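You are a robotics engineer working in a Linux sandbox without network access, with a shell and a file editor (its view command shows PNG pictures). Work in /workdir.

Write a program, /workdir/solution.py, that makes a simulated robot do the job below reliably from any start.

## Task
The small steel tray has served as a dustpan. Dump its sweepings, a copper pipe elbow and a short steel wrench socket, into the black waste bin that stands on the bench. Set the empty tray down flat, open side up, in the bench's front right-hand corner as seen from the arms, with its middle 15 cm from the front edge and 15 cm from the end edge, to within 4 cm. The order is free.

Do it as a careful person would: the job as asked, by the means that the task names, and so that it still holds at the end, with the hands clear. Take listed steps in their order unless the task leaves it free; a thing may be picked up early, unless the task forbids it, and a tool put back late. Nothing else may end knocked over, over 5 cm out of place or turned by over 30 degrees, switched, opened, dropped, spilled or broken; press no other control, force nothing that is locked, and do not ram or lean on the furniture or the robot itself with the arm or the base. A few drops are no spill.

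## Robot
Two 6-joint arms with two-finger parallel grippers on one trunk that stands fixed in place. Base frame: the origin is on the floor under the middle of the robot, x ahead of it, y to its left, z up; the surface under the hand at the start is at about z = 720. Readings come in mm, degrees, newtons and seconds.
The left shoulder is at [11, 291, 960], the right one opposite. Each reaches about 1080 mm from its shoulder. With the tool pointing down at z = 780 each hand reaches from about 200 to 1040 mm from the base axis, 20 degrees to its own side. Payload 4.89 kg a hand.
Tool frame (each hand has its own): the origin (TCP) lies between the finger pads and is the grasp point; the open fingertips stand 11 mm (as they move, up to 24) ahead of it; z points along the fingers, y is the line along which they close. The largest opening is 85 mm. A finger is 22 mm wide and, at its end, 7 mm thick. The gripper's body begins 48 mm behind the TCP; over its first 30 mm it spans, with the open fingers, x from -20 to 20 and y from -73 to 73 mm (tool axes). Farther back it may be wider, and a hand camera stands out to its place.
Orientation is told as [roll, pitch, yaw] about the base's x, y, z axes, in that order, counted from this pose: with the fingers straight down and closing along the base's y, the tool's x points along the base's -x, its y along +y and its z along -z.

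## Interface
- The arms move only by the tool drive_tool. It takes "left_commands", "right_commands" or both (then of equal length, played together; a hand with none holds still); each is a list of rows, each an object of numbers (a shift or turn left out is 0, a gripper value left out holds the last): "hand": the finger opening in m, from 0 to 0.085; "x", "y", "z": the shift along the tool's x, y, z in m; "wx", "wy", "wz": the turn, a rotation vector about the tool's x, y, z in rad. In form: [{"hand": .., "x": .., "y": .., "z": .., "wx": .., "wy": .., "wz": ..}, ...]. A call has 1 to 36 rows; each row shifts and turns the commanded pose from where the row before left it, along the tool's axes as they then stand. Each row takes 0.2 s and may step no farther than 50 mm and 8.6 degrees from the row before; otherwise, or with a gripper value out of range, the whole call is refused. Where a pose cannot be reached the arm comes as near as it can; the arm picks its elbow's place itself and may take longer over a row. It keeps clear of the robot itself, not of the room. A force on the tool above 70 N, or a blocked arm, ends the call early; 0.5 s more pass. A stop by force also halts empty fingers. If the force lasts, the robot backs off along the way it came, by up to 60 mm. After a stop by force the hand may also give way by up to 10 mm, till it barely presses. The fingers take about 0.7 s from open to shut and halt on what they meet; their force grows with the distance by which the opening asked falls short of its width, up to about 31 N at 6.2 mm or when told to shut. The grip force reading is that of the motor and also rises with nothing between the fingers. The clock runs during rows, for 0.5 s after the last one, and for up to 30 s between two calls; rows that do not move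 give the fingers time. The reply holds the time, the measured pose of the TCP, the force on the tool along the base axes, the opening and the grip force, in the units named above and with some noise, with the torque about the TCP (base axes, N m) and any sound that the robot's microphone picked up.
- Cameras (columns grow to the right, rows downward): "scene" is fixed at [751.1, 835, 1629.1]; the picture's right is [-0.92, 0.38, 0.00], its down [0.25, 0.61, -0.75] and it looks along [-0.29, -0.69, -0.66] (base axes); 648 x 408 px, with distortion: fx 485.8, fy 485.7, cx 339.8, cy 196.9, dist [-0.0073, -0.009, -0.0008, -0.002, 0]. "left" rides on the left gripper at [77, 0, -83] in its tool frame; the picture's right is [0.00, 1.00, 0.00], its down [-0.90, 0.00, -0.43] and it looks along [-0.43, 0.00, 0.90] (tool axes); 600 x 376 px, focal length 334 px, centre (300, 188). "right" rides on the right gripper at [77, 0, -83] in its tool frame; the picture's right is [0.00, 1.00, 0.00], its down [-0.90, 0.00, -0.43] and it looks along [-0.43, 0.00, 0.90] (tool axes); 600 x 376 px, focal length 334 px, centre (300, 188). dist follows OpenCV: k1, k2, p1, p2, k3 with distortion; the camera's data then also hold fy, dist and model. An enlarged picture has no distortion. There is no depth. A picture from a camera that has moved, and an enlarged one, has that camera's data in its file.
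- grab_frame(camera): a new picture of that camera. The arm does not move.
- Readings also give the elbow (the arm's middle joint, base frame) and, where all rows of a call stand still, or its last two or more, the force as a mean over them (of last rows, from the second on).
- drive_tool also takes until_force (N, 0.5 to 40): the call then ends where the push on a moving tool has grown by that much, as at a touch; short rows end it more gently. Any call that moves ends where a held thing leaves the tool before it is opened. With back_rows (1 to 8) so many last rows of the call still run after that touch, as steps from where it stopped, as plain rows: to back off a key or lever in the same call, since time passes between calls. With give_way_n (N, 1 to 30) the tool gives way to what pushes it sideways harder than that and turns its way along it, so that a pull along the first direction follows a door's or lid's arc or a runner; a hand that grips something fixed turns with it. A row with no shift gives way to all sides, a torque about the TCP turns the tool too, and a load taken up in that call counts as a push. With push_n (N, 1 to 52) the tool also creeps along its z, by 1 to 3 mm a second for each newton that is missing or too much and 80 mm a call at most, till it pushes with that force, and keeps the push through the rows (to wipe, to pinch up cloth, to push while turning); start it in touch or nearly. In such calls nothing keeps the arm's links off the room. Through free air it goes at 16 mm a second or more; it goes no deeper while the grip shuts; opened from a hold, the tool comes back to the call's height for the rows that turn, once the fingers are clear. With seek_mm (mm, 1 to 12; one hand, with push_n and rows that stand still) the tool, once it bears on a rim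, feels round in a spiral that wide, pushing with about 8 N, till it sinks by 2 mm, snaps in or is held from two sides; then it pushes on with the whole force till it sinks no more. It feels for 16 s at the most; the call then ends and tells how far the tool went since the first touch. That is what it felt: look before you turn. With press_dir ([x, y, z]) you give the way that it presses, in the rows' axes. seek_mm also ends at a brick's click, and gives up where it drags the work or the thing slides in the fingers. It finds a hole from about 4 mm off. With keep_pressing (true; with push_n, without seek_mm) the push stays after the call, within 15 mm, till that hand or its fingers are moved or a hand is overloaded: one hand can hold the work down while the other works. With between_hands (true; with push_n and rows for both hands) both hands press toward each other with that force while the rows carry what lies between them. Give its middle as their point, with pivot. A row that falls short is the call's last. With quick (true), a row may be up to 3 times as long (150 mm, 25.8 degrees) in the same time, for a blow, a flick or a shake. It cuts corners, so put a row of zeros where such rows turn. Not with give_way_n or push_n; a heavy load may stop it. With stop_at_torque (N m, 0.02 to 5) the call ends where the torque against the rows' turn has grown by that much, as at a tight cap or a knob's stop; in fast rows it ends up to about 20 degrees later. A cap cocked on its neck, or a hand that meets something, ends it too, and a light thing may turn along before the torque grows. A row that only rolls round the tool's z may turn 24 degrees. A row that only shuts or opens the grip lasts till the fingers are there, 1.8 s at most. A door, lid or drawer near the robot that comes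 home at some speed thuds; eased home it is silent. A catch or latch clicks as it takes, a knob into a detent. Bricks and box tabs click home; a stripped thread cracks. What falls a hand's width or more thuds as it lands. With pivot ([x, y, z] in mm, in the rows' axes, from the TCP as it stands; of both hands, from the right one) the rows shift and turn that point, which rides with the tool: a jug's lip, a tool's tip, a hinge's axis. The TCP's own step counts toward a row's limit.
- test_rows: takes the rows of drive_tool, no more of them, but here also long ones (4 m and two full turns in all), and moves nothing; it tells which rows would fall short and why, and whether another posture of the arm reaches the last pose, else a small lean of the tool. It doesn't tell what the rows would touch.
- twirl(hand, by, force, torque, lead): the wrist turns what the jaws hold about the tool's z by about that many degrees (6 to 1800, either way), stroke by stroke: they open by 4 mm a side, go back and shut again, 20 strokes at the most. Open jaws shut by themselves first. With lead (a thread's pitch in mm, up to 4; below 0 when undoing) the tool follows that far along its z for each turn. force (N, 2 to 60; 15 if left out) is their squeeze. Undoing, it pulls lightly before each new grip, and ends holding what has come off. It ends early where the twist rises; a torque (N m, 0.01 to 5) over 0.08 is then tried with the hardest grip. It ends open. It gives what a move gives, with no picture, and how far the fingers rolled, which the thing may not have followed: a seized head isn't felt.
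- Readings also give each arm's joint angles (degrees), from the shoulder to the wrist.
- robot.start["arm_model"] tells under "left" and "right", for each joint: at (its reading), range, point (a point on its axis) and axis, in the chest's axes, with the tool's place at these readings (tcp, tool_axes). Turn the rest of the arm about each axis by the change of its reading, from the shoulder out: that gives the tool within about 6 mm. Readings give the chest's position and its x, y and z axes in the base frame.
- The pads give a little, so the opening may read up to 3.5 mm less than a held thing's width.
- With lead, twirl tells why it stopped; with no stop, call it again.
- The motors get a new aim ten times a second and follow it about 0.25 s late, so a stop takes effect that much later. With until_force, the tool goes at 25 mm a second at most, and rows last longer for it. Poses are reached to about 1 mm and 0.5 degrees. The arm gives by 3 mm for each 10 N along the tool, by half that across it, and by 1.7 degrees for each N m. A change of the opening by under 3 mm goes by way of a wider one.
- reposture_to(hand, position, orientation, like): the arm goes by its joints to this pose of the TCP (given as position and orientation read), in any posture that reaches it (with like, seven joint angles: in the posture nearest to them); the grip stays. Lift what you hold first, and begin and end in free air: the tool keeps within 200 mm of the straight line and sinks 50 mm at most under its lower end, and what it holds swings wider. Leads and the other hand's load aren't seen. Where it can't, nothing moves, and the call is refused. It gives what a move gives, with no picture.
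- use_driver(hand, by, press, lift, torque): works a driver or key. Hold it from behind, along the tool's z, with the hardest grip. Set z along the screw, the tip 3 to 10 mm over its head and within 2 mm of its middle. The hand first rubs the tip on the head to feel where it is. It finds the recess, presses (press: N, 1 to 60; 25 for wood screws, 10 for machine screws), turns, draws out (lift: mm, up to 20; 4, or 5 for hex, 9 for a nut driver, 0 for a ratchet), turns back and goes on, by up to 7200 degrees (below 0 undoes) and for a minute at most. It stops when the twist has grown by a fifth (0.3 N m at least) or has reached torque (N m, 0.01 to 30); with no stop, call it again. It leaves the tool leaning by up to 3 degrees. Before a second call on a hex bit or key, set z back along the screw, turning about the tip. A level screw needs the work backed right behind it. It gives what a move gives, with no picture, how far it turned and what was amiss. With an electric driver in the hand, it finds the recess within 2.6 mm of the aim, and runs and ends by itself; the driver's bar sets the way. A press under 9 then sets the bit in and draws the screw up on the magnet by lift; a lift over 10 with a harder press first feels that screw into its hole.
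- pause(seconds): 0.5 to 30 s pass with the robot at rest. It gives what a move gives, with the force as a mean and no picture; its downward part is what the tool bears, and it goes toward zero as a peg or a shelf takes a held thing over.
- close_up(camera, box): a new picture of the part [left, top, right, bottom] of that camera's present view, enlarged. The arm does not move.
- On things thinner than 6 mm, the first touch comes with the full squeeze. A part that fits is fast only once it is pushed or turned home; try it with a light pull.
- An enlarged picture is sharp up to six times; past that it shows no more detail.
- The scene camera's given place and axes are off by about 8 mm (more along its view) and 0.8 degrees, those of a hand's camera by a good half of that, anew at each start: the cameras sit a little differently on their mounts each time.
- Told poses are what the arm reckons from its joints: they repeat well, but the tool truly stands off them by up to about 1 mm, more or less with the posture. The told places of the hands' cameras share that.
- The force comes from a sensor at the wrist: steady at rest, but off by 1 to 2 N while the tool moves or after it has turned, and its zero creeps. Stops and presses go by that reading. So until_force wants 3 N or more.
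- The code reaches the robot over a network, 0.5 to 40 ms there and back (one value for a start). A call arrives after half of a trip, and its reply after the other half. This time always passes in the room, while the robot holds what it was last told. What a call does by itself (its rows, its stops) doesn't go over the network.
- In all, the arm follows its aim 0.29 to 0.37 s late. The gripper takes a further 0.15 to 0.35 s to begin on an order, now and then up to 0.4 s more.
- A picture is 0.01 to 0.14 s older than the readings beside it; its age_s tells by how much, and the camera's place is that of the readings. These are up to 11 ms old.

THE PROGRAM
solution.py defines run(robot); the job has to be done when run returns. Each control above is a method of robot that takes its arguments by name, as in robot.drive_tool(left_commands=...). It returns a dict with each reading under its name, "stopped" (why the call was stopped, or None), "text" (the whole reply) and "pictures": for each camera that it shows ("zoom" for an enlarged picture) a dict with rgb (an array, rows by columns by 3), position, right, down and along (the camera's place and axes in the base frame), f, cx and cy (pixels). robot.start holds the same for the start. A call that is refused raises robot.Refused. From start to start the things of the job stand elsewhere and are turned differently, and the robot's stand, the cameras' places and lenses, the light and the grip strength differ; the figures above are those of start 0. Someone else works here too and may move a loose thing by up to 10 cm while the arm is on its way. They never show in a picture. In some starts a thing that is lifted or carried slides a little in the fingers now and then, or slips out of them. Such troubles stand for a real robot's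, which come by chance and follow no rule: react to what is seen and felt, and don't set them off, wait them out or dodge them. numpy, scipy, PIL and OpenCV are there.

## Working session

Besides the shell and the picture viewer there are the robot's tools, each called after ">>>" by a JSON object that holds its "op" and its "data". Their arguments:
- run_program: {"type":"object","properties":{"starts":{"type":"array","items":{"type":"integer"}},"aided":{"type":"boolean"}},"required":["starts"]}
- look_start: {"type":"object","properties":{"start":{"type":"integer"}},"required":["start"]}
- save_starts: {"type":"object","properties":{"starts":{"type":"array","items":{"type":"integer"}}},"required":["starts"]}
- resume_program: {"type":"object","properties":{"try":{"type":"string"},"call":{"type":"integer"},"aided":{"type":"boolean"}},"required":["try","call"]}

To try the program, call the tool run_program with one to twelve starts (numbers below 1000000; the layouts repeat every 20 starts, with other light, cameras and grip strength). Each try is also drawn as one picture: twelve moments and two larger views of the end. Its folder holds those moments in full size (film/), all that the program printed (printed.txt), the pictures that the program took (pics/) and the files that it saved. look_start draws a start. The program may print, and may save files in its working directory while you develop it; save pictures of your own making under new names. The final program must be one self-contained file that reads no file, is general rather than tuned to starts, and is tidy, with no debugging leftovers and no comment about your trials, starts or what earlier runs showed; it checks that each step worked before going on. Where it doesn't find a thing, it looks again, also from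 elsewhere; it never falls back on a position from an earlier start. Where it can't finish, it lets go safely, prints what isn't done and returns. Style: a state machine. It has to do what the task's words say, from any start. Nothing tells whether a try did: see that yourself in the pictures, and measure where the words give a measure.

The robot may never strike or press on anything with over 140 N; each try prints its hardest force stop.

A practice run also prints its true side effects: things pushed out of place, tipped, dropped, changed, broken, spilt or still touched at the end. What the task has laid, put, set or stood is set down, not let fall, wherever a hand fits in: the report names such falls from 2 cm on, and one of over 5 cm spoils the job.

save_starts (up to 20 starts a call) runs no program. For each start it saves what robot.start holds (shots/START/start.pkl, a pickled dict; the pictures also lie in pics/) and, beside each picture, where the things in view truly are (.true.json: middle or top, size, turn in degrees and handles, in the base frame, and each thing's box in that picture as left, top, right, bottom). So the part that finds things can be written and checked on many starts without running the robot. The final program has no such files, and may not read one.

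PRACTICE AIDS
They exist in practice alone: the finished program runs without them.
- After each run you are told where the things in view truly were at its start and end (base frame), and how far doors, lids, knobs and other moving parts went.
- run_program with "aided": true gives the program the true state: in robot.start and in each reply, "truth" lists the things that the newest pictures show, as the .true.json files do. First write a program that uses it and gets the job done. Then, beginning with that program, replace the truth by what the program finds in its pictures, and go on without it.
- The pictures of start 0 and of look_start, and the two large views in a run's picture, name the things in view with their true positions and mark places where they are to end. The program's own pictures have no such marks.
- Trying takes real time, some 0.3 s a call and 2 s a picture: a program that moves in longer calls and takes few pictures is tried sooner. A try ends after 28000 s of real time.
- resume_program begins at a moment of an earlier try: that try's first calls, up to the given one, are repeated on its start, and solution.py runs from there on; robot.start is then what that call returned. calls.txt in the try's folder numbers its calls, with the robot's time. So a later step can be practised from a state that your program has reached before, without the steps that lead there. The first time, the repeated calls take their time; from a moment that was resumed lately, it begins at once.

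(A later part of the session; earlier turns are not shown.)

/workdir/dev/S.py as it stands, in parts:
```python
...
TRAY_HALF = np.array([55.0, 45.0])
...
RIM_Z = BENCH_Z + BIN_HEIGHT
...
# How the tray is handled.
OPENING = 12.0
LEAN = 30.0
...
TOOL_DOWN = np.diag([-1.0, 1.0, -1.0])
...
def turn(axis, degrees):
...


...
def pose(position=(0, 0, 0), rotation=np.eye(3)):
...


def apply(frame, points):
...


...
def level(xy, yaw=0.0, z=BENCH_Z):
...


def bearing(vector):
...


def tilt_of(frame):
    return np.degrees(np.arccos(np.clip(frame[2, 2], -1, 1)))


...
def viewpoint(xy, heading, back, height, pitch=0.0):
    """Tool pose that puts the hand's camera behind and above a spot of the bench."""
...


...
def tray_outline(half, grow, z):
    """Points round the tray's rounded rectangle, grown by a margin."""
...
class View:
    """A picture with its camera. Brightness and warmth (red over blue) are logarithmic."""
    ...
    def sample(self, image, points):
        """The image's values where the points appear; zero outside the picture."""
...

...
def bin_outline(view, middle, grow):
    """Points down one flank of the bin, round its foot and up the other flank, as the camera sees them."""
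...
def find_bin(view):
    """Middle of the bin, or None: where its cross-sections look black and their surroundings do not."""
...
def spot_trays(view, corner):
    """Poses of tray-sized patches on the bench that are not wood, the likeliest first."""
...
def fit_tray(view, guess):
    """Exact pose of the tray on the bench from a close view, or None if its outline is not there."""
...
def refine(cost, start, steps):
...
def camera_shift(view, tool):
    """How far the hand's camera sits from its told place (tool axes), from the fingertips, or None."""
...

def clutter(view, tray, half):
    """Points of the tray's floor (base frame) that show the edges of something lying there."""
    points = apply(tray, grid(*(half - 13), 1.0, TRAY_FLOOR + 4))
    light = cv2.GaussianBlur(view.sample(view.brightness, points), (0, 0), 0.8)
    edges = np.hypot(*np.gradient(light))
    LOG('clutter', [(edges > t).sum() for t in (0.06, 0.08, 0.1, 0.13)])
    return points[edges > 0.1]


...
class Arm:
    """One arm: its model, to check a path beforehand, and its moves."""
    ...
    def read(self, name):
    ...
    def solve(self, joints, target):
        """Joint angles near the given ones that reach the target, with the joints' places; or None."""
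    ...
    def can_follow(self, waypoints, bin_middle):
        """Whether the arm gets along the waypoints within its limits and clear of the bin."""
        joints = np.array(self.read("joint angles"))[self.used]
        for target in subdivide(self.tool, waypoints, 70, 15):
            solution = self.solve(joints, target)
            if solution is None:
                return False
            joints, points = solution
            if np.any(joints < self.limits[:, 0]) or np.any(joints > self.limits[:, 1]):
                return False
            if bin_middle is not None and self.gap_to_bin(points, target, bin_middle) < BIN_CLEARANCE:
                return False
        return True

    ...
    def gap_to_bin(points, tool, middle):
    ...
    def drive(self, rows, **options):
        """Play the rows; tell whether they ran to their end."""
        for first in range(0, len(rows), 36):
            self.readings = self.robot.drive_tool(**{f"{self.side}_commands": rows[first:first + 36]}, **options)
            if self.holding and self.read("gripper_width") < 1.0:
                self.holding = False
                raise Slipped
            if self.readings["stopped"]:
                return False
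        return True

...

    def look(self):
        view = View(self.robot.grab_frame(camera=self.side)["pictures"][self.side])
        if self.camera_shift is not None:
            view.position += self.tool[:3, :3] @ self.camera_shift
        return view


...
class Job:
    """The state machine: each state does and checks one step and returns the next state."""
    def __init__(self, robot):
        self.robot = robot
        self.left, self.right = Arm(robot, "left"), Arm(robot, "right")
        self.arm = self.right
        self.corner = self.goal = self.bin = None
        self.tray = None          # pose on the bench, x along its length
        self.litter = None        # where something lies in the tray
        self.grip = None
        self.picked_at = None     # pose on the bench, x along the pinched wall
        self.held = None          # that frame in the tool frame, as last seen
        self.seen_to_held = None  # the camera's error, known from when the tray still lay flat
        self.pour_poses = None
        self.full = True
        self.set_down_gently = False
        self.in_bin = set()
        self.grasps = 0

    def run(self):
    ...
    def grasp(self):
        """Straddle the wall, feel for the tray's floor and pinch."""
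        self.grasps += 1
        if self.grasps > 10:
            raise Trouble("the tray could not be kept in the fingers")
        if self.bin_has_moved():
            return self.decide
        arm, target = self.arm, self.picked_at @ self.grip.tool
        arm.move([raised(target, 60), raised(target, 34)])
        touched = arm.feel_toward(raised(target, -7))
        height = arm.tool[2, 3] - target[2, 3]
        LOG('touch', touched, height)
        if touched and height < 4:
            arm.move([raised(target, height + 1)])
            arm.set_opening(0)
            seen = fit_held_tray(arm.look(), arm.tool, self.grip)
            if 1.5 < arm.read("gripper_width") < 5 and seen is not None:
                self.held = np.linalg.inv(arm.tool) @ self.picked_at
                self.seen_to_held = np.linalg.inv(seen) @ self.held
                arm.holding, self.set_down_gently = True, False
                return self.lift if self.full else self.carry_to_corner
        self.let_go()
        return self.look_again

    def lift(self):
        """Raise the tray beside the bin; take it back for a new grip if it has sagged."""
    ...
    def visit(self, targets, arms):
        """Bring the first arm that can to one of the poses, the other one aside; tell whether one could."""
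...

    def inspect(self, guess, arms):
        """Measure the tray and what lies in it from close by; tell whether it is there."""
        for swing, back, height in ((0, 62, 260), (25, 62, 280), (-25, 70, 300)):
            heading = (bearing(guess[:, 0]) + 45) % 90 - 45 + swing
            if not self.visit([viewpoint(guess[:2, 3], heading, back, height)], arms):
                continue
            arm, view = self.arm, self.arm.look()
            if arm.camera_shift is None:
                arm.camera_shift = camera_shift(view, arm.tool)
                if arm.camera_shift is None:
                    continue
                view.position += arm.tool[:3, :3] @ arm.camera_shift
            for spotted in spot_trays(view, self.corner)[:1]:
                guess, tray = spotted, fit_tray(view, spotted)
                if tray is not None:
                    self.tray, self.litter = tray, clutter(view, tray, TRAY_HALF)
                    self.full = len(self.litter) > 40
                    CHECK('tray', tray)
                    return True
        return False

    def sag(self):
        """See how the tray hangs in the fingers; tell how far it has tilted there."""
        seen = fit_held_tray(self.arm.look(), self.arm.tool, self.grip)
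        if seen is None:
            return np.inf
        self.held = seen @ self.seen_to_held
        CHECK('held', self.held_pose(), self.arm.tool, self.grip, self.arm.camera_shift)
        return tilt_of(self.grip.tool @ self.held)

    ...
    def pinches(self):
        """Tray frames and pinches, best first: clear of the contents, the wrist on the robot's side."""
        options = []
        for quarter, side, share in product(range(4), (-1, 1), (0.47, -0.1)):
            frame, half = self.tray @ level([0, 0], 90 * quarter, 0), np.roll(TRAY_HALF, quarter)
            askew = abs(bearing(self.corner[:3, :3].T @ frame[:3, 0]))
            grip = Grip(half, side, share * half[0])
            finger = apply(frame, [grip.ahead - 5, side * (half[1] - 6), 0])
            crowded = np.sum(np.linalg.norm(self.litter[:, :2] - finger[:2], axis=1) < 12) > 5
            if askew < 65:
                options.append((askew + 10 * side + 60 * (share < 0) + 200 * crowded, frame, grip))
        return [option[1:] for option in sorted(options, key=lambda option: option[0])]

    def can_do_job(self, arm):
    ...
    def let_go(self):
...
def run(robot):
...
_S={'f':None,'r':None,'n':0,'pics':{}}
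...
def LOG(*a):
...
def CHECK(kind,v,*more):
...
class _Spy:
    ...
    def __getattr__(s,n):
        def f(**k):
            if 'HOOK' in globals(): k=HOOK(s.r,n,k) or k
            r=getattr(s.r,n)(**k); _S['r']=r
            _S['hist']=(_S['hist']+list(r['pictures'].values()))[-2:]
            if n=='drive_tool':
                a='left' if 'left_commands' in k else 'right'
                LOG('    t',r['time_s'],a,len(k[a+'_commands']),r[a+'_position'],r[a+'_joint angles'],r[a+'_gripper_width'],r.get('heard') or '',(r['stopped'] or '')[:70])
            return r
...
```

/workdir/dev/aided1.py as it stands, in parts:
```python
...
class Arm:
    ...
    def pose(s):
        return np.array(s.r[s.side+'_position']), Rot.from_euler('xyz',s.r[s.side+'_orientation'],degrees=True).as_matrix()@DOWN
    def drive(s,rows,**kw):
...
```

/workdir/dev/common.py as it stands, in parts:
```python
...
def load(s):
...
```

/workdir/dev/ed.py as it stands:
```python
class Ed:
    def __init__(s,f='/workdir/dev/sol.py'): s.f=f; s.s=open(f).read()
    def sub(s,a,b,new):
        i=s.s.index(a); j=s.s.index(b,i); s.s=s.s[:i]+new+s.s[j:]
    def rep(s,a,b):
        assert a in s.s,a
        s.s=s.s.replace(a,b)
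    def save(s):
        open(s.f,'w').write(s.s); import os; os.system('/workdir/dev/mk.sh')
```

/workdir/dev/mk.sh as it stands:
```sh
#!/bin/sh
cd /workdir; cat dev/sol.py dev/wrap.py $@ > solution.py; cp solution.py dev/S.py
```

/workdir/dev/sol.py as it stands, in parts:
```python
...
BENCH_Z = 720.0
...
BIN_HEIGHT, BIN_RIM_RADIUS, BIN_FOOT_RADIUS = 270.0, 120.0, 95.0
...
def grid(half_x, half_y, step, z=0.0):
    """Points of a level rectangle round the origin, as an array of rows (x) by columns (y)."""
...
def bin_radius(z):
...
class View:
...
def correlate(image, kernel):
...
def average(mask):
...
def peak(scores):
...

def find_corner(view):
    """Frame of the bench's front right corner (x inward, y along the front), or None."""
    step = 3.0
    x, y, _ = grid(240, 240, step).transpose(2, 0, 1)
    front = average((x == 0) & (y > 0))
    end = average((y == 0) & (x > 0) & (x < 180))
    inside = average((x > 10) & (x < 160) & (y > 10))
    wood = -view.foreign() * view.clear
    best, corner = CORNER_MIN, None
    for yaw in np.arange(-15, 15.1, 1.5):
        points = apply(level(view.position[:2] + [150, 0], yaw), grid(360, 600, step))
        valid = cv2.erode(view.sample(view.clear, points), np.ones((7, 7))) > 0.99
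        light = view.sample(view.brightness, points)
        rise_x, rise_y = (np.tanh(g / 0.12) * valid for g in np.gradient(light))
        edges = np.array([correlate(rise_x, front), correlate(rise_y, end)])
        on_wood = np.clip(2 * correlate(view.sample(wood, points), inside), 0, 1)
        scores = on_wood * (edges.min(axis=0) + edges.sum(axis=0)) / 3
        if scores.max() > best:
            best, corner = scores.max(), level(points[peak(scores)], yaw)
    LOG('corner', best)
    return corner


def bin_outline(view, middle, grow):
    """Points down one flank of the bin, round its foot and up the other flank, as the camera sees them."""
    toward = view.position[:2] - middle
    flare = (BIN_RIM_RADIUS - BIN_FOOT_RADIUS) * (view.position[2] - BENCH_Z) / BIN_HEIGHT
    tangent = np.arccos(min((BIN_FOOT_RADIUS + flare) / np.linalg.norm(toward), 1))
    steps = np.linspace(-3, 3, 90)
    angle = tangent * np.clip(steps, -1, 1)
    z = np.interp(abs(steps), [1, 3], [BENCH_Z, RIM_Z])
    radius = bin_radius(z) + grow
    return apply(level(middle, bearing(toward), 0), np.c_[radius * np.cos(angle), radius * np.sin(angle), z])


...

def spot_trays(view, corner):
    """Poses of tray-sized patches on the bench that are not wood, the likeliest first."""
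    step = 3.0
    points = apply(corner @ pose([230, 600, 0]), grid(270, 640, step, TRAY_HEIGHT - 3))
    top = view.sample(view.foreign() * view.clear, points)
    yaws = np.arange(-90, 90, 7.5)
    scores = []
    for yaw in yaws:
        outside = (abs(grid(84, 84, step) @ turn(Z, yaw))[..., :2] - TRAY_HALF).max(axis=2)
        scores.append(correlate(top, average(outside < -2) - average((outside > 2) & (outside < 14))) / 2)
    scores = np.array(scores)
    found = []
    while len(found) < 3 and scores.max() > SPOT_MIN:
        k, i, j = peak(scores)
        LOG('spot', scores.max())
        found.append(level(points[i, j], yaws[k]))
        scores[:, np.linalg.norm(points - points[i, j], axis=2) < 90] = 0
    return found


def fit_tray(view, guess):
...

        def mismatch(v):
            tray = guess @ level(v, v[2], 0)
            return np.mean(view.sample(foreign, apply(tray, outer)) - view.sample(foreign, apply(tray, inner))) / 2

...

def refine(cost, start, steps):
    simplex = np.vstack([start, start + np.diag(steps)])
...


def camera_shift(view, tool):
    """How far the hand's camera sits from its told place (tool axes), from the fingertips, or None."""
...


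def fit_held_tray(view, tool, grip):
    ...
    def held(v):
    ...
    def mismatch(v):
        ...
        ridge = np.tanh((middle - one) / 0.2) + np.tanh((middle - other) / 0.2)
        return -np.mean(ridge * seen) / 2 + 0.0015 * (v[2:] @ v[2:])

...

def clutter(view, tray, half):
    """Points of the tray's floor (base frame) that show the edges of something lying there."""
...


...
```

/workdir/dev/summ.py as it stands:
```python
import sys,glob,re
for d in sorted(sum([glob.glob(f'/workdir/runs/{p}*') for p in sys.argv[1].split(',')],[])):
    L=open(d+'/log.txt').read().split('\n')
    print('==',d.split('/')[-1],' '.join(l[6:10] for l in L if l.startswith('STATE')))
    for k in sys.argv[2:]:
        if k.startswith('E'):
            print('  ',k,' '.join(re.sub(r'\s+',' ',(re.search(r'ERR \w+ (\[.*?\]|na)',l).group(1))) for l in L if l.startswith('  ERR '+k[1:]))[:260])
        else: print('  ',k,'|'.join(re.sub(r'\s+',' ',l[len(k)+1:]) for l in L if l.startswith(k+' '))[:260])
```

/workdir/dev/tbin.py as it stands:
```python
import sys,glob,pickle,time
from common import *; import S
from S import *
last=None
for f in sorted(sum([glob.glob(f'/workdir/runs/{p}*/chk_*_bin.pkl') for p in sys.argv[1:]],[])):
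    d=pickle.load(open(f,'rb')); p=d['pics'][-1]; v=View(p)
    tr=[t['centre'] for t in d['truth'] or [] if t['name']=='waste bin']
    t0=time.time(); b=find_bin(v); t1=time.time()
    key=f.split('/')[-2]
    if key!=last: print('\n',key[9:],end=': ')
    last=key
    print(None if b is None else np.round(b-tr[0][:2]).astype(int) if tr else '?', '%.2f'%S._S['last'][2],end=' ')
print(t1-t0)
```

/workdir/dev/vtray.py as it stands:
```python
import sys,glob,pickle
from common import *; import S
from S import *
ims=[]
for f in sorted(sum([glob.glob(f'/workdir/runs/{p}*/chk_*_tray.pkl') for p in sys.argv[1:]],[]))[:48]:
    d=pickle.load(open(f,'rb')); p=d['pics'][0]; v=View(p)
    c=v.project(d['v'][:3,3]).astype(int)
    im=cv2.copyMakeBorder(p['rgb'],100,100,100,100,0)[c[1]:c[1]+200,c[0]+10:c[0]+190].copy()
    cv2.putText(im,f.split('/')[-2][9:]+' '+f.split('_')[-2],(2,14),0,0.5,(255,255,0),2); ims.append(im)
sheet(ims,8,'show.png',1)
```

>>> {"op": "run_program", "data": {"starts": [1,3,6,10,13,15,17,19], "aided": true}}

```text
start 1: the program ran to its end; ended at 80 s after 54 calls; force stops 0; side effects: none; picture: runs/012_start1/film.png
truly, at the start (base frame, mm): copper elbow middle [734.0, -20.0, 736.0], turned -90.0 degrees; waste bin middle [684.0, 309.0, 855.0], turned -113.0 degrees; socket middle [682.0, -20.0, 738.0], turned -90.0 degrees; screw tray middle [710.0, -20.0, 728.0], turned -90.0 degrees; plank bench top top [1040.0, 140.0, 720.0], turned -90.0 degrees
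truly, at the end (base frame, mm): copper elbow middle [632.0, 305.0, 736.0], turned 31.0 degrees; waste bin middle [683.0, 308.0, 855.0], turned -113.0 degrees; socket middle [724.0, 263.0, 732.0], turned 98.0 degrees; screw tray middle [713.0, -317.0, 728.0], turned -89.0 degrees; plank bench top top [1040.0, 140.0, 720.0], turned -90.0 degrees
Done: the elbow and the socket are in the bin, and the empty tray stands in the corner.

start 3: the program ran to its end; ended at 78 s after 54 calls; force stops 0; side effects: none; picture: runs/012_start3/film.png
truly, at the start (base frame, mm): copper elbow middle [684.0, 30.0, 736.0], turned -90.0 degrees; waste bin middle [633.0, 330.0, 855.0], turned -155.0 degrees; socket middle [632.0, 30.0, 738.0], turned -90.0 degrees; screw tray middle [660.0, 30.0, 728.0], turned -90.0 degrees; plank bench top top [990.0, 190.0, 720.0], turned -90.0 degrees
truly, at the end (base frame, mm): copper elbow middle [661.0, 351.0, 736.0], turned -124.0 degrees; waste bin middle [631.0, 329.0, 855.0], turned -155.0 degrees; socket middle [623.0, 268.0, 732.0], turned -94.0 degrees; screw tray middle [664.0, -267.0, 728.0], turned -90.0 degrees; plank bench top top [990.0, 190.0, 720.0], turned -90.0 degrees
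Done: the elbow and the socket are in the bin, and the empty tray stands in the corner.

start 6: the program ran to its end; ended at 109 s after 80 calls; force stops 0; side effects: none; picture: runs/012_start6/film.png
truly, at the start (base frame, mm): copper elbow middle [684.0, -20.0, 736.0], turned -90.0 degrees; waste bin middle [628.0, 385.0, 855.0], turned 147.0 degrees; socket middle [632.0, -20.0, 738.0], turned -90.0 degrees; screw tray middle [660.0, -20.0, 728.0], turned -90.0 degrees; plank bench top top [990.0, 140.0, 720.0], turned -90.0 degrees
truly, at the end (base frame, mm): copper elbow middle [594.0, 434.0, 737.0], turned 124.0 degrees; waste bin middle [628.0, 385.0, 855.0], turned 147.0 degrees; socket middle [569.0, 354.0, 732.0], turned -108.0 degrees; screw tray middle [661.0, -325.0, 728.0], turned -90.0 degrees; plank bench top top [990.0, 140.0, 720.0], turned -90.0 degrees
Done: the elbow and the socket are in the bin, and the empty tray stands in the corner.

start 10: the program ran to its end; ended at 131 s after 84 calls; force stops 0; side effects: none; picture: runs/012_start10/film.png
truly, at the start (base frame, mm): copper elbow middle [734.0, -70.0, 736.0], turned -90.0 degrees; waste bin middle [654.0, 220.0, 855.0], turned 176.0 degrees; socket middle [682.0, -70.0, 738.0], turned -90.0 degrees; screw tray middle [710.0, -70.0, 728.0], turned -90.0 degrees; plank bench top top [1040.0, 90.0, 720.0], turned -90.0 degrees
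truly, at the end (base frame, mm): copper elbow middle [657.0, 256.0, 736.0], turned -135.0 degrees; waste bin middle [653.0, 219.0, 855.0], turned 176.0 degrees; socket middle [588.0, 191.0, 732.0], turned -84.0 degrees; plank bench top top [1040.0, 90.0, 720.0], turned -90.0 degrees
The tray slipped out of the fingers; looking for it.
The tray slipped out of the fingers; looking for it.
Done: the elbow and the socket are in the bin, and the empty tray stands in the corner.

start 13: the program ran to its end; ended at 81 s after 58 calls; force stops 0; side effects: none; picture: runs/012_start13/film.png
truly, at the start (base frame, mm): copper elbow middle [684.0, -20.0, 736.0], turned -90.0 degrees; waste bin middle [633.0, 400.0, 855.0], turned -7.0 degrees; socket middle [632.0, -20.0, 738.0], turned -90.0 degrees; screw tray middle [660.0, -20.0, 728.0], turned -90.0 degrees; plank bench top top [990.0, 140.0, 720.0], turned -90.0 degrees
truly, at the end (base frame, mm): copper elbow middle [615.0, 399.0, 741.0], turned -70.0 degrees; waste bin middle [633.0, 401.0, 855.0], turned -7.0 degrees; socket middle [584.0, 391.0, 732.0], turned -34.0 degrees; screw tray middle [663.0, -316.0, 728.0], turned -90.0 degrees; plank bench top top [990.0, 140.0, 720.0], turned -90.0 degrees
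Done: the elbow and the socket are in the bin, and the empty tray stands in the corner.

start 15: the program ran to its end; ended at 95 s after 66 calls; force stops 0; side effects: none; picture: runs/012_start15/film.png
truly, at the start (base frame, mm): copper elbow middle [684.0, 30.0, 736.0], turned -90.0 degrees; waste bin middle [623.0, 344.0, 855.0], turned 6.0 degrees; socket middle [632.0, 30.0, 738.0], turned -90.0 degrees; screw tray middle [660.0, 30.0, 728.0], turned -90.0 degrees; plank bench top top [990.0, 190.0, 720.0], turned -90.0 degrees
truly, at the end (base frame, mm): copper elbow middle [597.0, 300.0, 737.0], turned -59.0 degrees; waste bin middle [623.0, 344.0, 855.0], turned 6.0 degrees; socket middle [543.0, 315.0, 732.0], turned 18.0 degrees; screw tray middle [663.0, -268.0, 728.0], turned -90.0 degrees; plank bench top top [990.0, 190.0, 720.0], turned -90.0 degrees
The tray slipped out of the fingers; looking for it.
Done: the elbow and the socket are in the bin, and the empty tray stands in the corner.

start 17: the program ran to its end; ended at 83 s after 57 calls; force stops 0; side effects: none; picture: runs/012_start17/film.png
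truly, at the start (base frame, mm): copper elbow middle [634.0, 30.0, 736.0], turned -90.0 degrees; waste bin middle [607.0, 227.0, 855.0], turned 1.0 degrees; socket middle [582.0, 30.0, 738.0], turned -90.0 degrees; screw tray middle [610.0, 30.0, 728.0], turned -90.0 degrees; plank bench top top [940.0, 190.0, 720.0], turned -90.0 degrees
truly, at the end (base frame, mm): copper elbow middle [658.0, 215.0, 737.0], turned -102.0 degrees; waste bin middle [607.0, 227.0, 855.0], turned 1.0 degrees; socket middle [544.0, 171.0, 733.0], turned -139.0 degrees; screw tray middle [609.0, -273.0, 728.0], turned -89.0 degrees; plank bench top top [940.0, 190.0, 720.0], turned -90.0 degrees
Done: the elbow and the socket are in the bin, and the empty tray stands in the corner.

start 19: the program ran to its end; ended at 94 s after 66 calls; force stops 0; side effects: none; picture: runs/012_start19/film.png
truly, at the start (base frame, mm): copper elbow middle [684.0, -70.0, 736.0], turned -90.0 degrees; waste bin middle [651.0, 180.0, 855.0], turned -4.0 degrees; socket middle [632.0, -70.0, 738.0], turned -90.0 degrees; screw tray middle [660.0, -70.0, 728.0], turned -90.0 degrees; plank bench top top [990.0, 90.0, 720.0], turned -90.0 degrees
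truly, at the end (base frame, mm): copper elbow middle [673.0, 182.0, 737.0], turned -46.0 degrees; waste bin middle [650.0, 181.0, 855.0], turned -4.0 degrees; socket middle [608.0, 130.0, 738.0], turned -105.0 degrees; screw tray middle [657.0, -365.0, 728.0], turned -89.0 degrees; plank bench top top [990.0, 90.0, 720.0], turned -90.0 degrees
The tray slipped out of the fingers; looking for it.
Done: the elbow and the socket are in the bin, and the empty tray stands in the corner.
```

```bash
cd /workdir/dev; python3 held.py 012; python3 summ.py 012 Etray | paste - - | tr -s ' \t' ' '| cut -c1-300; for d in ../runs/012_*; do grep -A2 FORCED $d/log.txt | tr -s ' ' | sed 's/\] \[[^]]*\]/]/' | cut -c1-110 | paste - - -; done; python3 vtray.py 012
```

```text
1 c1163 t-0.78 0.35:X 0.13:27/0 0.23:5/0 d-5.09 c1343 t-0.68 0.29:X 0.28:2/1 0.3:4/2 T2 0.36:3/3 d-0.73 c0
10 c1179 t-1.08 0.35:X T2 0.14:5/0 0.14:16/0 0.13:21/0 d-6.89 c1036 t-0.78 0.32:X 0.25:3/0 0.25:3/1 T3 T1 SLIP c0 t-1.08 0.33:X SLIP c0 t-1.18 0.32:X 0.35:2/0 d1.52 c0
13 c1071 t-1.28 0.36:X T1 0.15:6/0 0.08:28/0 0.12:5/0 d-8.03 c1068 t-1.18 0.36:X 0.36:2/1 0.4:2/1 T2 0.35:1/2 d1.24 c0
15 c1081 t-0.98 0.37:X T1 0.14:15/0 0.15:4/0 d-1.37 c1617 t-0.98 0.36:X SLIP c1088 t-0.98 0.31:X 0.26:3/1 0.26:1/1 T3 0.38:2/4 d0.32 c0
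17 c1008 t-0.88 0.34:X T1 0.12:17/0 0.17:9/0 d3.9 c1089 t-0.88 0.3:X 0.22:3/1 0.22:6/1 T1 0.28:2/7 d8.66 d4.73 c0
19 c1077 t-1.08 0.39:X T1 0.13:23/0 0.16:6/0 d-3.84 c1194 t-0.98 0.38:X SLIP c1028 t-1.08 0.24:X 0.27:3/0 0.31:5/4 T2 0.38:12/9 d3.23 c0
3 c1068 t-1.08 0.36:X T1 0.1:38/0 0.21:6/0 d-8.77 c1318 t-1.08 0.37:X 0.25:3/1 0.22:3/2 T2 0.35:1/3 d-1.3 c0
6 c1073 t-1.08 0.33:X T1 0.12:13/0 0.08:32/0 0.13:31/0 d-4.84 c1140 t10.02 c1166 t8.82 c1159 t-0.98 0.31:X 0.24:1/1 0.27:1/2 T1 0.3:2/1 d-0.4 c0
== 012_start1 surv sear deci gras lift put_ look deci gras lift pour carr look deci chec fini Etray [-3.7 -0.6 0. ] [-3.8 -0.7 0. ] [-3.7 -1. 0. ]
== 012_start10 surv sear deci gras lift pour put_ look deci gras lift pour carr reco sear deci gras carr reco sear deci gras carr look deci chec fini Etray [-4.7 -1.6 0. ] [-5.1 -1.3 0. ] [-4.7 -2.2 0. ] [-4.9 -1.4 0. ] [-4.4 -1. 0. ]
== 012_start13 surv sear deci gras lift pour put_ look deci gras lift pour carr look deci chec fini Etray [-2.2 0.2 0. ] [-2.3 -0.5 0. ] [-2.3 0.5 0. ]
== 012_start15 surv sear deci gras lift put_ look deci gras lift reco sear deci gras lift pour carr look deci chec fini Etray [-2.9 0. 0. ] [-3.6 1. 0. ] [-3.1 0.5 0. ] [-2.4 0.5 0. ]
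== 012_start17 surv sear deci gras deci gras deci gras lift put_ look deci gras lift pour carr look deci chec fini Etray [-8.1 0.1 0. ] [-8.3 0.5 0. ] [-7.3 1.2 0. ]
== 012_start19 surv sear deci gras lift put_ look deci gras lift reco sear deci gras lift pour carr look deci chec fini Etray [-0.6 -0.4 0. ] [-0.2 -0.5 0. ] [-0.8 -0.2 0. ] [-0.9 -0.9 0. ]
== 012_start3 surv sear deci gras lift put_ look deci gras lift pour carr look deci chec fini Etray [2.3 0.8 0. ] [ 3. -1. 0.] [2.5 0.6 0. ]
== 012_start6 surv sear deci gras lift pour put_ look deci gras look deci gras look deci gras lift pour carr look deci chec fini Etray [-8.9 -3.8 0. ] [-7.5 -5.9 0. ] [-7.7 -5.8 0. ] [-9.4 -3.4 0. ] [-8. 4.4 0. ]
FORCED 4 11	 t 27.5 right 11 [ 713.6 32.8 1085.3] 12.0 	held 0.13 [23. 12.3 0.6 -0.1 0.2]
FORCED 7 11	 t 28.3 right 11 [ 705.3 -48.1 1085.8] 12.0 thud, thud 	held 0.14 [-0.3 4.4 0.4 0. 0.9]
FORCED 7 13	 t 24.9 right 13 [ 660.8 140.8 1086.3] 12.0 thud 	held 0.15 [-5.2 1.9 -1.8 -0.9 -0.4]
FORCED 10 11	 t 27.1 right 11 [ 658.8 87.2 1086.1] 12.0 thud 	held 0.14 [-7.3 10.4 -1.2 0.9 0.4]
FORCED 10 11	 t 29.5 right 11 [ 614.5 -21.2 1086. ] 11.9 thud 	held 0.12 [-5.6 16.5 2.2 0.3 2.4]
FORCED 4 11	 t 26.4 right 11 [ 672.8 -91.9 1086.5] 11.9 thud 	held 0.13 [16.4 16.3 -0.4 -0.7 -1.1]
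FORCED 5 11	 t 24.6 right 11 [ 665.9 61.7 1086.1] 12.0 thud 	held 0.1 [38.4 8.8 -0. -0.8 0.6]
FORCED 5 12	 t 28.6 right 12 [ 648.5 116.9 1086.5] 11.9 thud 	held 0.12 [-0.9 12.8 -1.4 0.1 0.5]
```

View /workdir/dev/show.png

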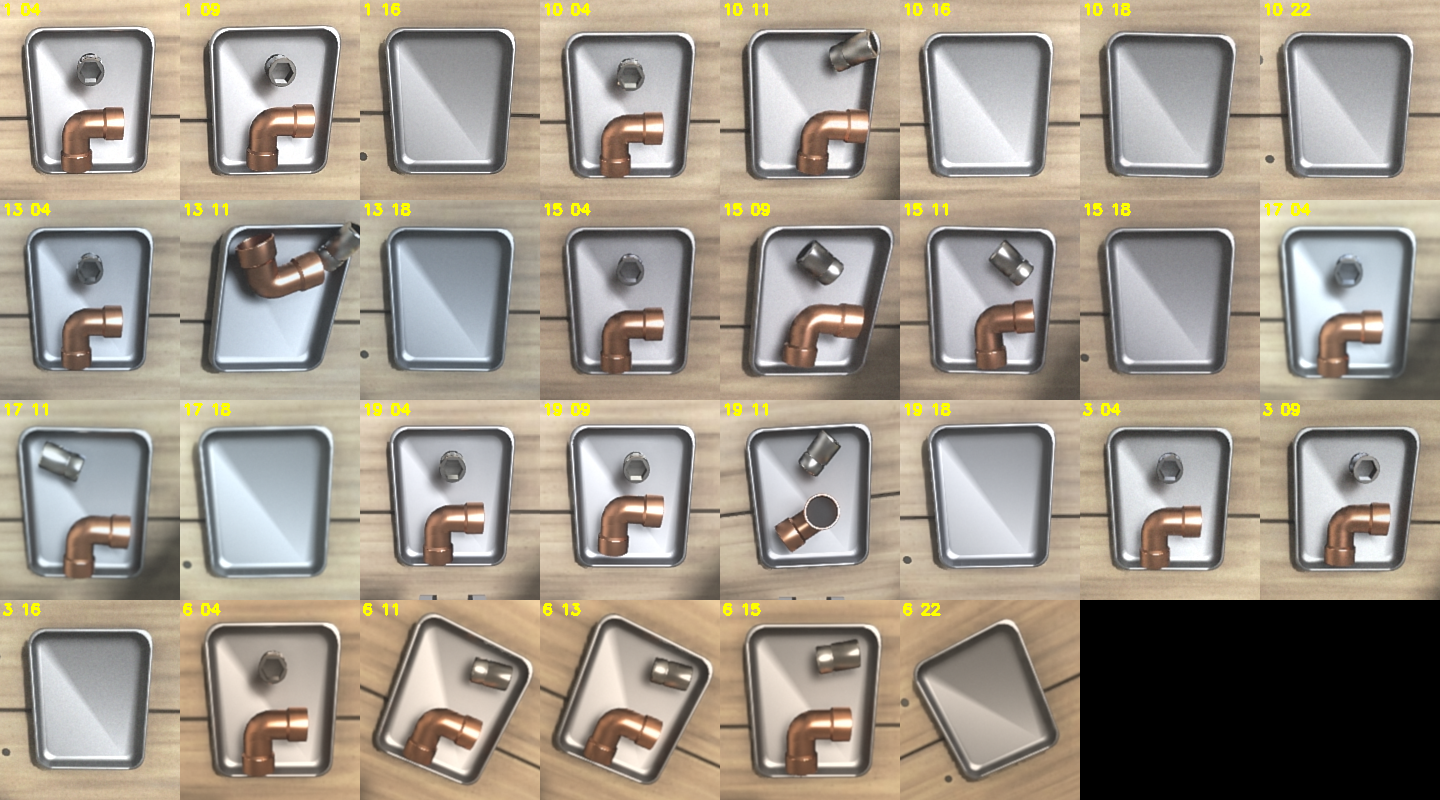

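```bash
cd /workdir/dev && cat > t8.py <<'E'
import sys,glob,pickle,time
from common import *; import S
from S import *
D=[]
for r in sorted(glob.glob('/workdir/runs/009*')+glob.glob('/workdir/runs/01[012]*')):
  for f in sorted(glob.glob(r+'/chk_*_bin.pkl'))[1:4]:
    d=pickle.load(open(f,'rb')); v=View(d['pics'][-1]); tr=[t['centre'] for t in d['truth'] or [] if t['name']=='waste bin']
    D.append((f,v,np.array(tr[0][:2]),find_bin(v)))
a=np.radians(np.linspace(-70,70,30))
for wr,dz,dr,multi in [(0,0,0,0),(0,0,0,1),(0.5,0,2,0),(0.5,0,2,1),(1,0,2,1),(1,2,2,1),(1,0,4,1),(2,0,2,1)]:
    E=[];Q=[];t0=time.time()
    for f,view,t,b in D:
        im=view.brightness+3*view.warmth
        def mismatch(middle):
            inner, outer = (np.vstack([bin_outline(view, middle, sign * m) for m in (3,7)]) for sign in (-1, 1))
            seen = view.sample(view.clear, inner) * view.sample(view.clear, outer)
            contrast = np.tanh((view.sample(im, outer) - view.sample(im, inner)) / 0.5)
            rim=apply(level(middle,bearing(view.position[:2]-middle),RIM_Z-dz),(120-dr)*np.c_[np.cos(a),np.sin(a),0*a])
            l0,l1,l2=view.sample(view.brightness,np.array([rim,rim+8*Z,rim-8*Z]))
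            ridge=np.mean(np.tanh((l0-l1)/0.3)+np.tanh((l0-l2)/0.3))/2
            return -(np.sum(contrast * seen) / max(seen.sum(), len(seen) / 2)+wr*ridge)/(1+wr)
        if multi:
            b=min((apply(level(b,bearing(view.position[:2]-b)),[k,0,0])[:2] for k in range(-40,41,5)),key=mismatch)
        r=refine(mismatch,b,[8,8] if multi else [15,15]); E.append(np.linalg.norm(r.x-t)); Q.append(-r.fun)
    print(wr,dz,dr,multi,np.round(np.percentile(E,[50,90,95,100]),1),np.sort(np.round(np.ptp(np.reshape(E,(-1,3)),axis=1)))[-4:],round(min(Q),2),round((time.time()-t0)/len(D),3))
E
python3 t8.py
```

```text
0 0 0 0 [ 9.4 21.2 23.3 46.4] [10. 13. 15. 17.] 0.47 0.017
0 0 0 1 [ 9.4 20.9 23.3 46.4] [ 4. 10. 13. 17.] 0.47 0.023
0.5 0 2 0 [ 8.7 26.4 32.9 44.8] [ 9. 12. 16. 21.] 0.31 0.018
0.5 0 2 1 [ 7.  12.2 15.4 44.9] [2. 3. 3. 4.] 0.41 0.024
1 0 2 1 [ 6.2 13.2 16.2 40.3] [2. 3. 3. 6.] 0.32 0.024
1 2 2 1 [ 6.7 10.3 14.1 46.3] [2. 3. 3. 4.] 0.32 0.024
1 0 4 1 [ 5.8 15.2 18.3 45.2] [3. 3. 4. 7.] 0.32 0.024
2 0 2 1 [ 6.1 14.  16.4 39.7] [3. 3. 3. 7.] 0.22 0.024
```

```bash
cd /workdir/dev && python3 - <<'E'
from ed import *
e=Ed()
e.sub('def bin_outline','def spot_trays','''def bin_edges(view, middle):
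    """How well the bin's flanks, its foot and the shiny near half of its rim show at this place, up to 1."""
    toward = view.position[:2] - middle
    frame = level(middle, bearing(toward), 0)

    def on_bin(angle, z, grow):
        radius = bin_radius(z) + grow
        return apply(frame, np.stack(np.broadcast_arrays(radius * np.cos(angle), radius * np.sin(angle), z), -1))

    flare = (BIN_RIM_RADIUS - BIN_FOOT_RADIUS) * (view.position[2] - BENCH_Z) / BIN_HEIGHT
    flank = np.arccos(min((BIN_FOOT_RADIUS + flare) / np.linalg.norm(toward), 1))
    steps = np.linspace(-3, 3, 90)
    outline = on_bin(flank * steps.clip(-1, 1), np.interp(abs(steps), [1, 3], [BENCH_Z, RIM_Z]),
                     np.array([[-3, -7], [3, 7]])[..., None])
    inner, outer = view.sample(view.brightness, outline) + 3 * view.sample(view.warmth, outline)
    seen = view.sample(view.clear, outline).prod(axis=0)
    contrast = np.sum(np.tanh((outer - inner) / 0.5) * seen) / max(seen.sum(), seen.size / 2)
    rim = on_bin(np.linspace(-1.2, 1.2, 30), RIM_Z - 2, -2)
    on, *off = view.sample(view.brightness, np.array([rim, rim + 8 * Z, rim - 8 * Z]))
    return (contrast + np.mean(np.tanh((on - off) / 0.3))) / 2


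def find_bin(view):
    """Middle of the bin, or None. Roughly, it is where its cross-sections look black and stand out."""
    step = 8.0
    radius = np.linalg.norm(grid(150, 150, step), axis=2)
    area = apply(level([750, 150]), grid(500, 900, step))
    black = np.tanh((np.percentile(view.brightness, 80) - 0.65 - view.brightness) / 0.15) * view.clear
    scores = np.zeros(area.shape[:2])
    for height in np.linspace(0, BIN_HEIGHT, 5):
        beyond = radius - bin_radius(BENCH_Z + height)
        kernel = average(abs(beyond + 20) < 20) - average(abs(beyond - 12) < 12) + 0.3 * average(beyond < 0)
        scores += correlate(view.sample(black, area + height * Z), kernel)
    rough = area[peak(scores)]
    nearby = apply(level(rough, bearing(view.position - rough)), grid(60, 5, 5))[..., :2].reshape(-1, 2)
    middle, score = refine(lambda middle: bin_edges(view, middle), nearby, [8, 8])
    LOG('bin', scores.max() / 5, score)
    return middle if score > BIN_MIN else None


''')
e.sub('def refine(','def camera_shift','')
e.rep('def find_corner(view):','''def refine(score, guesses, steps, tries=1):
    """The parameters that score highest, climbing from the best of the guesses, and their score."""
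    results = [minimize(lambda v: -score(v), guess, method="Nelder-Mead",
                        options={"initial_simplex": np.vstack([guess, guess + np.diag(steps)]),
                                 "xatol": 0.1, "fatol": 1e-3, "maxfev": 300})
               for guess in sorted(np.array(guesses, float), key=score)[-tries:]]
    best = min(results, key=lambda result: result.fun)
    return best.x, -best.fun


def find_corner(view):''')
e.sub('''        def mismatch(v):
            tray = guess''','def camera_shift','''        def contrast(v):
            tray = guess @ level(v, v[2], 0)
            return np.mean(view.sample(foreign, apply(tray, inner)) - view.sample(foreign, apply(tray, outer))) / 2

        offset, score = refine(contrast, [offset], [margins[-1]] * 3)
    LOG('fit', score)
    return guess @ level(offset, offset[2], 0) if score > FIT_MIN else None


''')
e.rep('''    def mismatch(v):
        points = apply(tool @ held(v), rim)''','''    def shine(v):
        points = apply(tool @ held(v), rim)''')
e.sub('        return -np.mean(ridge * seen)','def clutter','''        return np.mean(ridge * seen) / 2 - 0.0015 * (v[2:] @ v[2:])

    guesses = [[sag, droop, 0, 0, z] for sag, droop, z in product(range(-6, 37, 2), range(0, 17, 4), (-3, 0, 3))]
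    best, score = refine(shine, guesses, [2, 2, 2, 1, 2], tries=4)
    LOG('held', score, best)
    return held(best) if score > HELD_MIN else None


''')
e.save()
E
python3 tbin.py 009 010 011 012 | cut -c1-100
```

```text
 0: [-4 14] 0.60 [-4 14] 0.59 [-4 14] 0.60 [-4 14] 0.60 [-4 14] 0.60 [-5 13] 0.59 [-5 13] 0.60 [-5 1
 17: [ 1 -7] 0.55 [ 1 -7] 0.55 [ 1 -6] 0.56 [ 1 -5] 0.58 
 2: [5 2] 0.53 [-8 -6] 0.51 [-10  -3] 0.49 [-9 -5] 0.50 [-10  -3] 0.49 [-11  -2] 0.35 [3 3] 0.54 [3 
 21: [-1  5] 0.59 [-1  5] 0.59 [-1  4] 0.58 [-1  4] 0.59 [0 5] 0.58 [0 6] 0.59 [0 6] 0.58 [-1  5] 0.
 23: [-7  3] 0.57 [-7  3] 0.55 [-6  3] 0.54 [-6  4] 0.57 
 24: [-3 -1] 0.48 [-4  2] 0.51 [-4  1] 0.52 [-4  2] 0.54 
 25: [-6 12] 0.50 [-6 12] 0.50 [-6 13] 0.50 [-6 13] 0.53 [-6 14] 0.54 [-5 14] 0.53 [-5 14] 0.53 [-6 
 27: [ 4 -2] 0.46 [ 4 -2] 0.48 [ 3 -3] 0.50 [ 5 -2] 0.50 
 29: [ 1 -3] 0.61 [ 0 -3] 0.60 [ 0 -2] 0.60 [ 0 -1] 0.61 
 31: [6 2] 0.51 [5 7] 0.55 [7 8] 0.46 [7 6] 0.42 
 34: [-8  5] 0.41 [-7  2] 0.53 [-7  2] 0.54 [-7  2] 0.55 
 36: [ 1 -7] 0.57 [-1 -8] 0.56 [-1 -8] 0.56 [-1 -6] 0.57 
 37: [-4 -3] 0.51 [-5 -3] 0.50 [-5 -3] 0.50 [-4 -1] 0.51 [-4 -2] 0.50 
 38: [-4 11] 0.50 [-7 12] 0.51 [-6 12] 0.51 [-6 13] 0.54 
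 39: [2 0] 0.63 [ 3 -1] 0.62 [ 3 -1] 0.62 [3 0] 0.64 
 40: [ 6 -2] 0.64 [ 6 -2] 0.63 [ 6 -2] 0.64 [ 6 -2] 0.63 
 42: [ 5 -1] 0.53 [5 0] 0.56 [-8  1] 0.53 [-9  2] 0.41 [5 0] 0.58 [5 0] 0.59 
 44: [-2  4] 0.51 [-2  5] 0.54 [-2  5] 0.55 [-2  6] 0.58 
 45: [ 3 -9] 0.59 [ 3 -8] 0.59 [ 3 -8] 0.59 [ 3 -8] 0.58 [ 3 -8] 0.58 [ 3 -8] 0.62 
 46: [-4 -5] 0.51 [-3 -6] 0.51 [-3 -5] 0.51 [-3 -5] 0.52 
 48: [-6 -6] 0.55 [-5 -6] 0.53 [-6 -7] 0.53 [-4 -5] 0.54 
 50: [-6 -7] 0.62 [-6 -5] 0.62 [-6 -5] 0.62 [-5 -4] 0.61 
 52: [ 2 -4] 0.65 [ 1 -2] 0.63 [ 2 -2] 0.63 [ 2 -2] 0.64 
 53: [-1 -7] 0.56 [-2 -6] 0.55 [-2 -6] 0.55 [-2 -5] 0.55 
 55: [-5  3] 0.48 [-5  3] 0.52 [-6  3] 0.53 [-5  4] 0.54 
 56: [ 1 -7] 0.57 [-1 -9] 0.56 [-1 -8] 0.57 [ 0 -6] 0.56 
 57: [-9 -3] 0.51 [-10   0] 0.48 [-10   0] 0.48 [-8  1] 0.50 
 1: [-1 -6] 0.60 [ 0 -7] 0.59 [ 0 -7] 0.59 [-1 -7] 0.58 [ 1 -5] 0.59 
 10: [0 0] 0.65 [-2 -2] 0.63 [0 0] 0.62 [-1  0] 0.62 [0 0] 0.63 [0 1] 0.64 [-1  1] 0.63 [-1  1] 0.64
 13: [ 3 -6] 0.46 [ 3 -2] 0.52 [ 3 -2] 0.52 [ 4 -1] 0.51 [ 4 -1] 0.49 [ 3 -2] 0.53 
 15: [-6  2] 0.48 [-6  5] 0.51 [-7  4] 0.51 [-7  5] 0.50 [-7  5] 0.51 [-7  5] 0.53 
 17: [ 1 -6] 0.56 [ 1 -7] 0.57 [ 1 -7] 0.57 [ 1 -7] 0.57 [ 1 -7] 0.56 [ 1 -7] 0.57 [ 2 -6] 0.58 
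 19: [ 2 -2] 0.61 [ 2 -3] 0.61 [ 2 -3] 0.60 [ 2 -3] 0.60 [ 2 -3] 0.59 [ 3 -2] 0.63 
 3: [-8  1] 0.53 [-10   2] 0.55 [-10   2] 0.55 [-10   2] 0.56 [-9  3] 0.57 
 6: [-9  5] 0.50 [-9  4] 0.52 [-10   4] 0.53 [-10   4] 0.53 [-10   4] 0.52 [-10   4] 0.53 [-10   4] 
```

```bash
cd /workdir/dev && python3 - <<'E'
from ed import *
e=Ed()
e.rep("OPENING = 12.0","OPENING = 17.0")
e.sub('    def inspect(self','    def sag(self','''    def inspect(self, guess, arms):
        """Measure the tray and what lies in it from close by and square on; tell whether it is there."""
        for nearest in (260, 275, 290):
            heading = off_square(bearing(guess[:, 0]))
            if not self.visit([viewpoint(guess[:2, 3], heading, 62, height) for height in (nearest, 340, 420)], arms):
                return False
            if not self.arm.calibrate_camera():
                continue
            view = self.arm.look()
            tray = next((fit_tray(view, spotted) for spotted in spot_trays(view, self.corner)), None)
            if tray is None:
                continue
            surprise, guess = np.linalg.inv(guess) @ tray, tray
            if np.linalg.norm(surprise[:2, 3]) < 30 and abs(off_square(bearing(surprise[:, 0]))) < 10:
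                self.tray, self.litter = tray, clutter(view, tray)
                self.full = len(self.litter) > 40
                CHECK('tray', tray)
                return True
        return False

''')
e.rep('def tilt_of(frame):','''def off_square(degrees):
    return (degrees + 45) % 90 - 45


def tilt_of(frame):''')
e.rep('def clutter(view, tray, half):','def clutter(view, tray):')
e.rep('grid(*(half - 13)','grid(*(TRAY_HALF - 13)')
e.rep('''    def look(self):
''','''    def calibrate_camera(self):
        """Learn how the camera sits, with the bench behind the fingers; tell whether that is known now."""
        if self.camera_shift is None:
            self.camera_shift = camera_shift(self.look(), self.tool)
        return self.camera_shift is not None

    def look(self):
''')
e.rep('if self.holding and self.read("gripper_width") < 1.0:','if self.holding and self.read("gripper_width") < 1.0:')
e.sub('            finger = apply(frame','            if askew < 65','''            x, y, _ = apply(np.linalg.inv(frame), self.litter).T
            crowded = np.sum((abs(x - grip.ahead + 5) < 22) & (side * y > half[1] - 20)) > 10
''')
e.rep('''        return [option[1:] for option in sorted(options, key=lambda option: option[0])]
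''','''        options = [option[1:] for option in sorted(options, key=lambda option: option[0])]
        tried = self.misses // 2 % len(options)
        return options[tried:] + options[:tried]
''')
e.rep('''        self.let_go()
        return self.look_again

    def lift''','''        self.misses += 1
        self.let_go()
        return self.look_again

    def lift''')
e.rep("arm.holding, self.set_down_gently = True, False","arm.holding, self.set_down_gently, self.misses = True, False, 0")
e.rep("        self.grasps = 0\n","        self.grasps = self.misses = 0\n")
e.save()
E
cat > mock.py <<'E'
import sys,copy,time,io,contextlib
from common import *; import S
from S import *
from multiprocessing import Pool
class R:
    class Refused(Exception): pass
    def __init__(s,d,W):
        s.start=d; s.r=dict(d); s.W=W; s.A={k:Arm(s,k) for k in('left','right')}; s.hold=None; s.mingap=1e9; s.t=0
    def drive_tool(s,until_force=None,**k):
        side='left' if 'left_commands' in k else 'right'; a=s.A[side]; a.readings=s.r
        T=a.tool; j=np.array(a.read('joint angles'))[a.used]; r=dict(s.r); r['stopped']=None; r['heard']=None
        for row in k[side+'_commands']:
            s.t+=0.2
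            if 'hand' in row:
                s.hold=np.linalg.inv(T)@s.W['tray'] if row['hand']==0 else None
                r[side+'_gripper_width']=2.8 if row['hand']==0 else row['hand']*1000
            T=T@pose([1000*row.get(c,0) for c in 'xyz'],cv2.Rodrigues(np.array([row.get(c,0.) for c in('wx','wy','wz')]))[0])
            j,p=a.solve(j,T); s.mingap=min(s.mingap,a.gap_to_bin(p,T,s.W['bin']))
            if s.hold is not None:
                s.W['tray']=T@s.hold
                q=apply(s.W['tray'],np.vstack([tray_outline(TRAY_HALF,0,z) for z in (0,16)]))
                s.mingap=min(s.mingap,np.min(np.maximum(np.linalg.norm(q[:,:2]-s.W['bin'],axis=1)-bin_radius(q[:,2]),q[:,2]-RIM_Z)))
                if tilt_of(s.W['tray'])>110: s.W['full']=False; r['heard']='thud'
            if until_force and T[2,3]<752.5: r['stopped']='touch'; break
        jj=np.zeros(7); jj[a.used]=j
        r[side+'_position']=T[:3,3]; r[side+'_orientation']=Rotation.from_matrix(T[:3,:3]@TOOL_DOWN).as_euler('xyz',True); r[side+'_joint angles']=jj
        s.r=r; return r
    def grab_frame(s,camera): return {'pictures':{camera:None}}
    def close_up(s,**k): return {'pictures':{'zoom':None}}
class V:
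    def __init__(s,*a,**k): s.position=np.zeros(3)
    def project(s,p): return p[...,:2]
def one(k):
    rng=np.random.default_rng(k); d,T=load(k%20); mode=k//20%4
    c=np.array(T['plank bench top']['top'][:2])-[475,605]
    while True:
        t=np.array(T['screw tray']['centre'][:2]); b=np.array(T['waste bin']['centre'][:2]); yaw=0
        mv=turn(Z,rng.uniform(0,360))[:2,0]*rng.uniform(40,100)
        if mode==1: t=t+mv; yaw=rng.uniform(-30,30)
        if mode==2: b=b+mv
        if mode==3: t=b+(t-b)/np.linalg.norm(t-b)*rng.uniform(185,260)+mv*0.2; yaw=rng.uniform(-45,45)
        tray=level(t,yaw); q=apply(tray,tray_outline(TRAY_HALF,0,0))
        if np.linalg.norm(q[:,:2]-b,axis=1).min()>115 and q[:,0].min()>c[0] and b[0]-95>c[0]: break
    W=dict(tray=tray,bin=b,full=True); r=R(d,W); S._S['all']=[]
    S.View=V; S.find_bin=lambda v:b; S.find_corner=lambda v:level(c); S.spot_trays=lambda v,c:[level(W['tray'][:2,3],bearing(W['tray'][:,0]))]
    S.fit_tray=lambda v,g:g; S.camera_shift=lambda v,t:np.zeros(3); S.fit_held_tray=lambda v,t,g:np.linalg.inv(g.tool)
    S.clutter=lambda v,t:apply(t,grid(20,22,2).reshape(-1,3)+[24,4,0]) if W['full'] else np.zeros((0,3)); S.parts_in_bin=lambda v,m:{'elbow','socket'}
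    o=io.StringIO(); t0=time.process_time()
    with contextlib.redirect_stdout(o):
        try: S.Job(r).run()
        except Exception as ex: print('EXC',repr(ex))
    st=' '.join(a[1][:4] for a in S._S['all'] if a[0]=='STATE')
    return k%20,mode,t.round(),round(yaw),b.round(),o.getvalue().split('\n')[0][:60],round(r.mingap),[a[1:] for a in S._S['all'] if a[0]=='pour'][-1:],st[-40:],round(time.process_time()-t0,1)
if __name__=='__main__':
    ks=list(range(20))+[k for k in range(20,int(sys.argv[1])) if k//20%4]
    res=Pool(8).map(one,ks)
    bad=[x for x in res if not x[5].startswith('Done') or x[6]<8]
    for x in bad[:25]: print(*x)
    print(len(bad),'of',len(res),'cpu',np.percentile([x[-1] for x in res],[50,90,100]))
    print([(x[0],x[6],x[7][0]) for x in res[:20] if x[7]])
E
nproc; time OMP_NUM_THREADS=1 python3 mock.py 480
```

```text
2
Still running in the background as job /tmp/bash_jobs.1000/19d7a78c3fb8 (pid 3534).
```

```bash
ps aux --sort=-%cpu | head -12 | cut -c1-150; cat /tmp/bash_jobs.1000/19d7a78c3fb8/stderr | tail
```

```text
USER       PID %CPU %MEM    VSZ   RSS TTY      STAT START   TIME COMMAND
root         1  0.4  0.3  65576 13472 ?        S<Ll 00:11   0:25 /process_api --firecracker-init --addr 0.0.0.0:2024 --max-ws-buffer-size 32768 --bloc
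root       675  0.3  0.0      0     0 ?        I    00:11   0:19 [kdamond.0]
```

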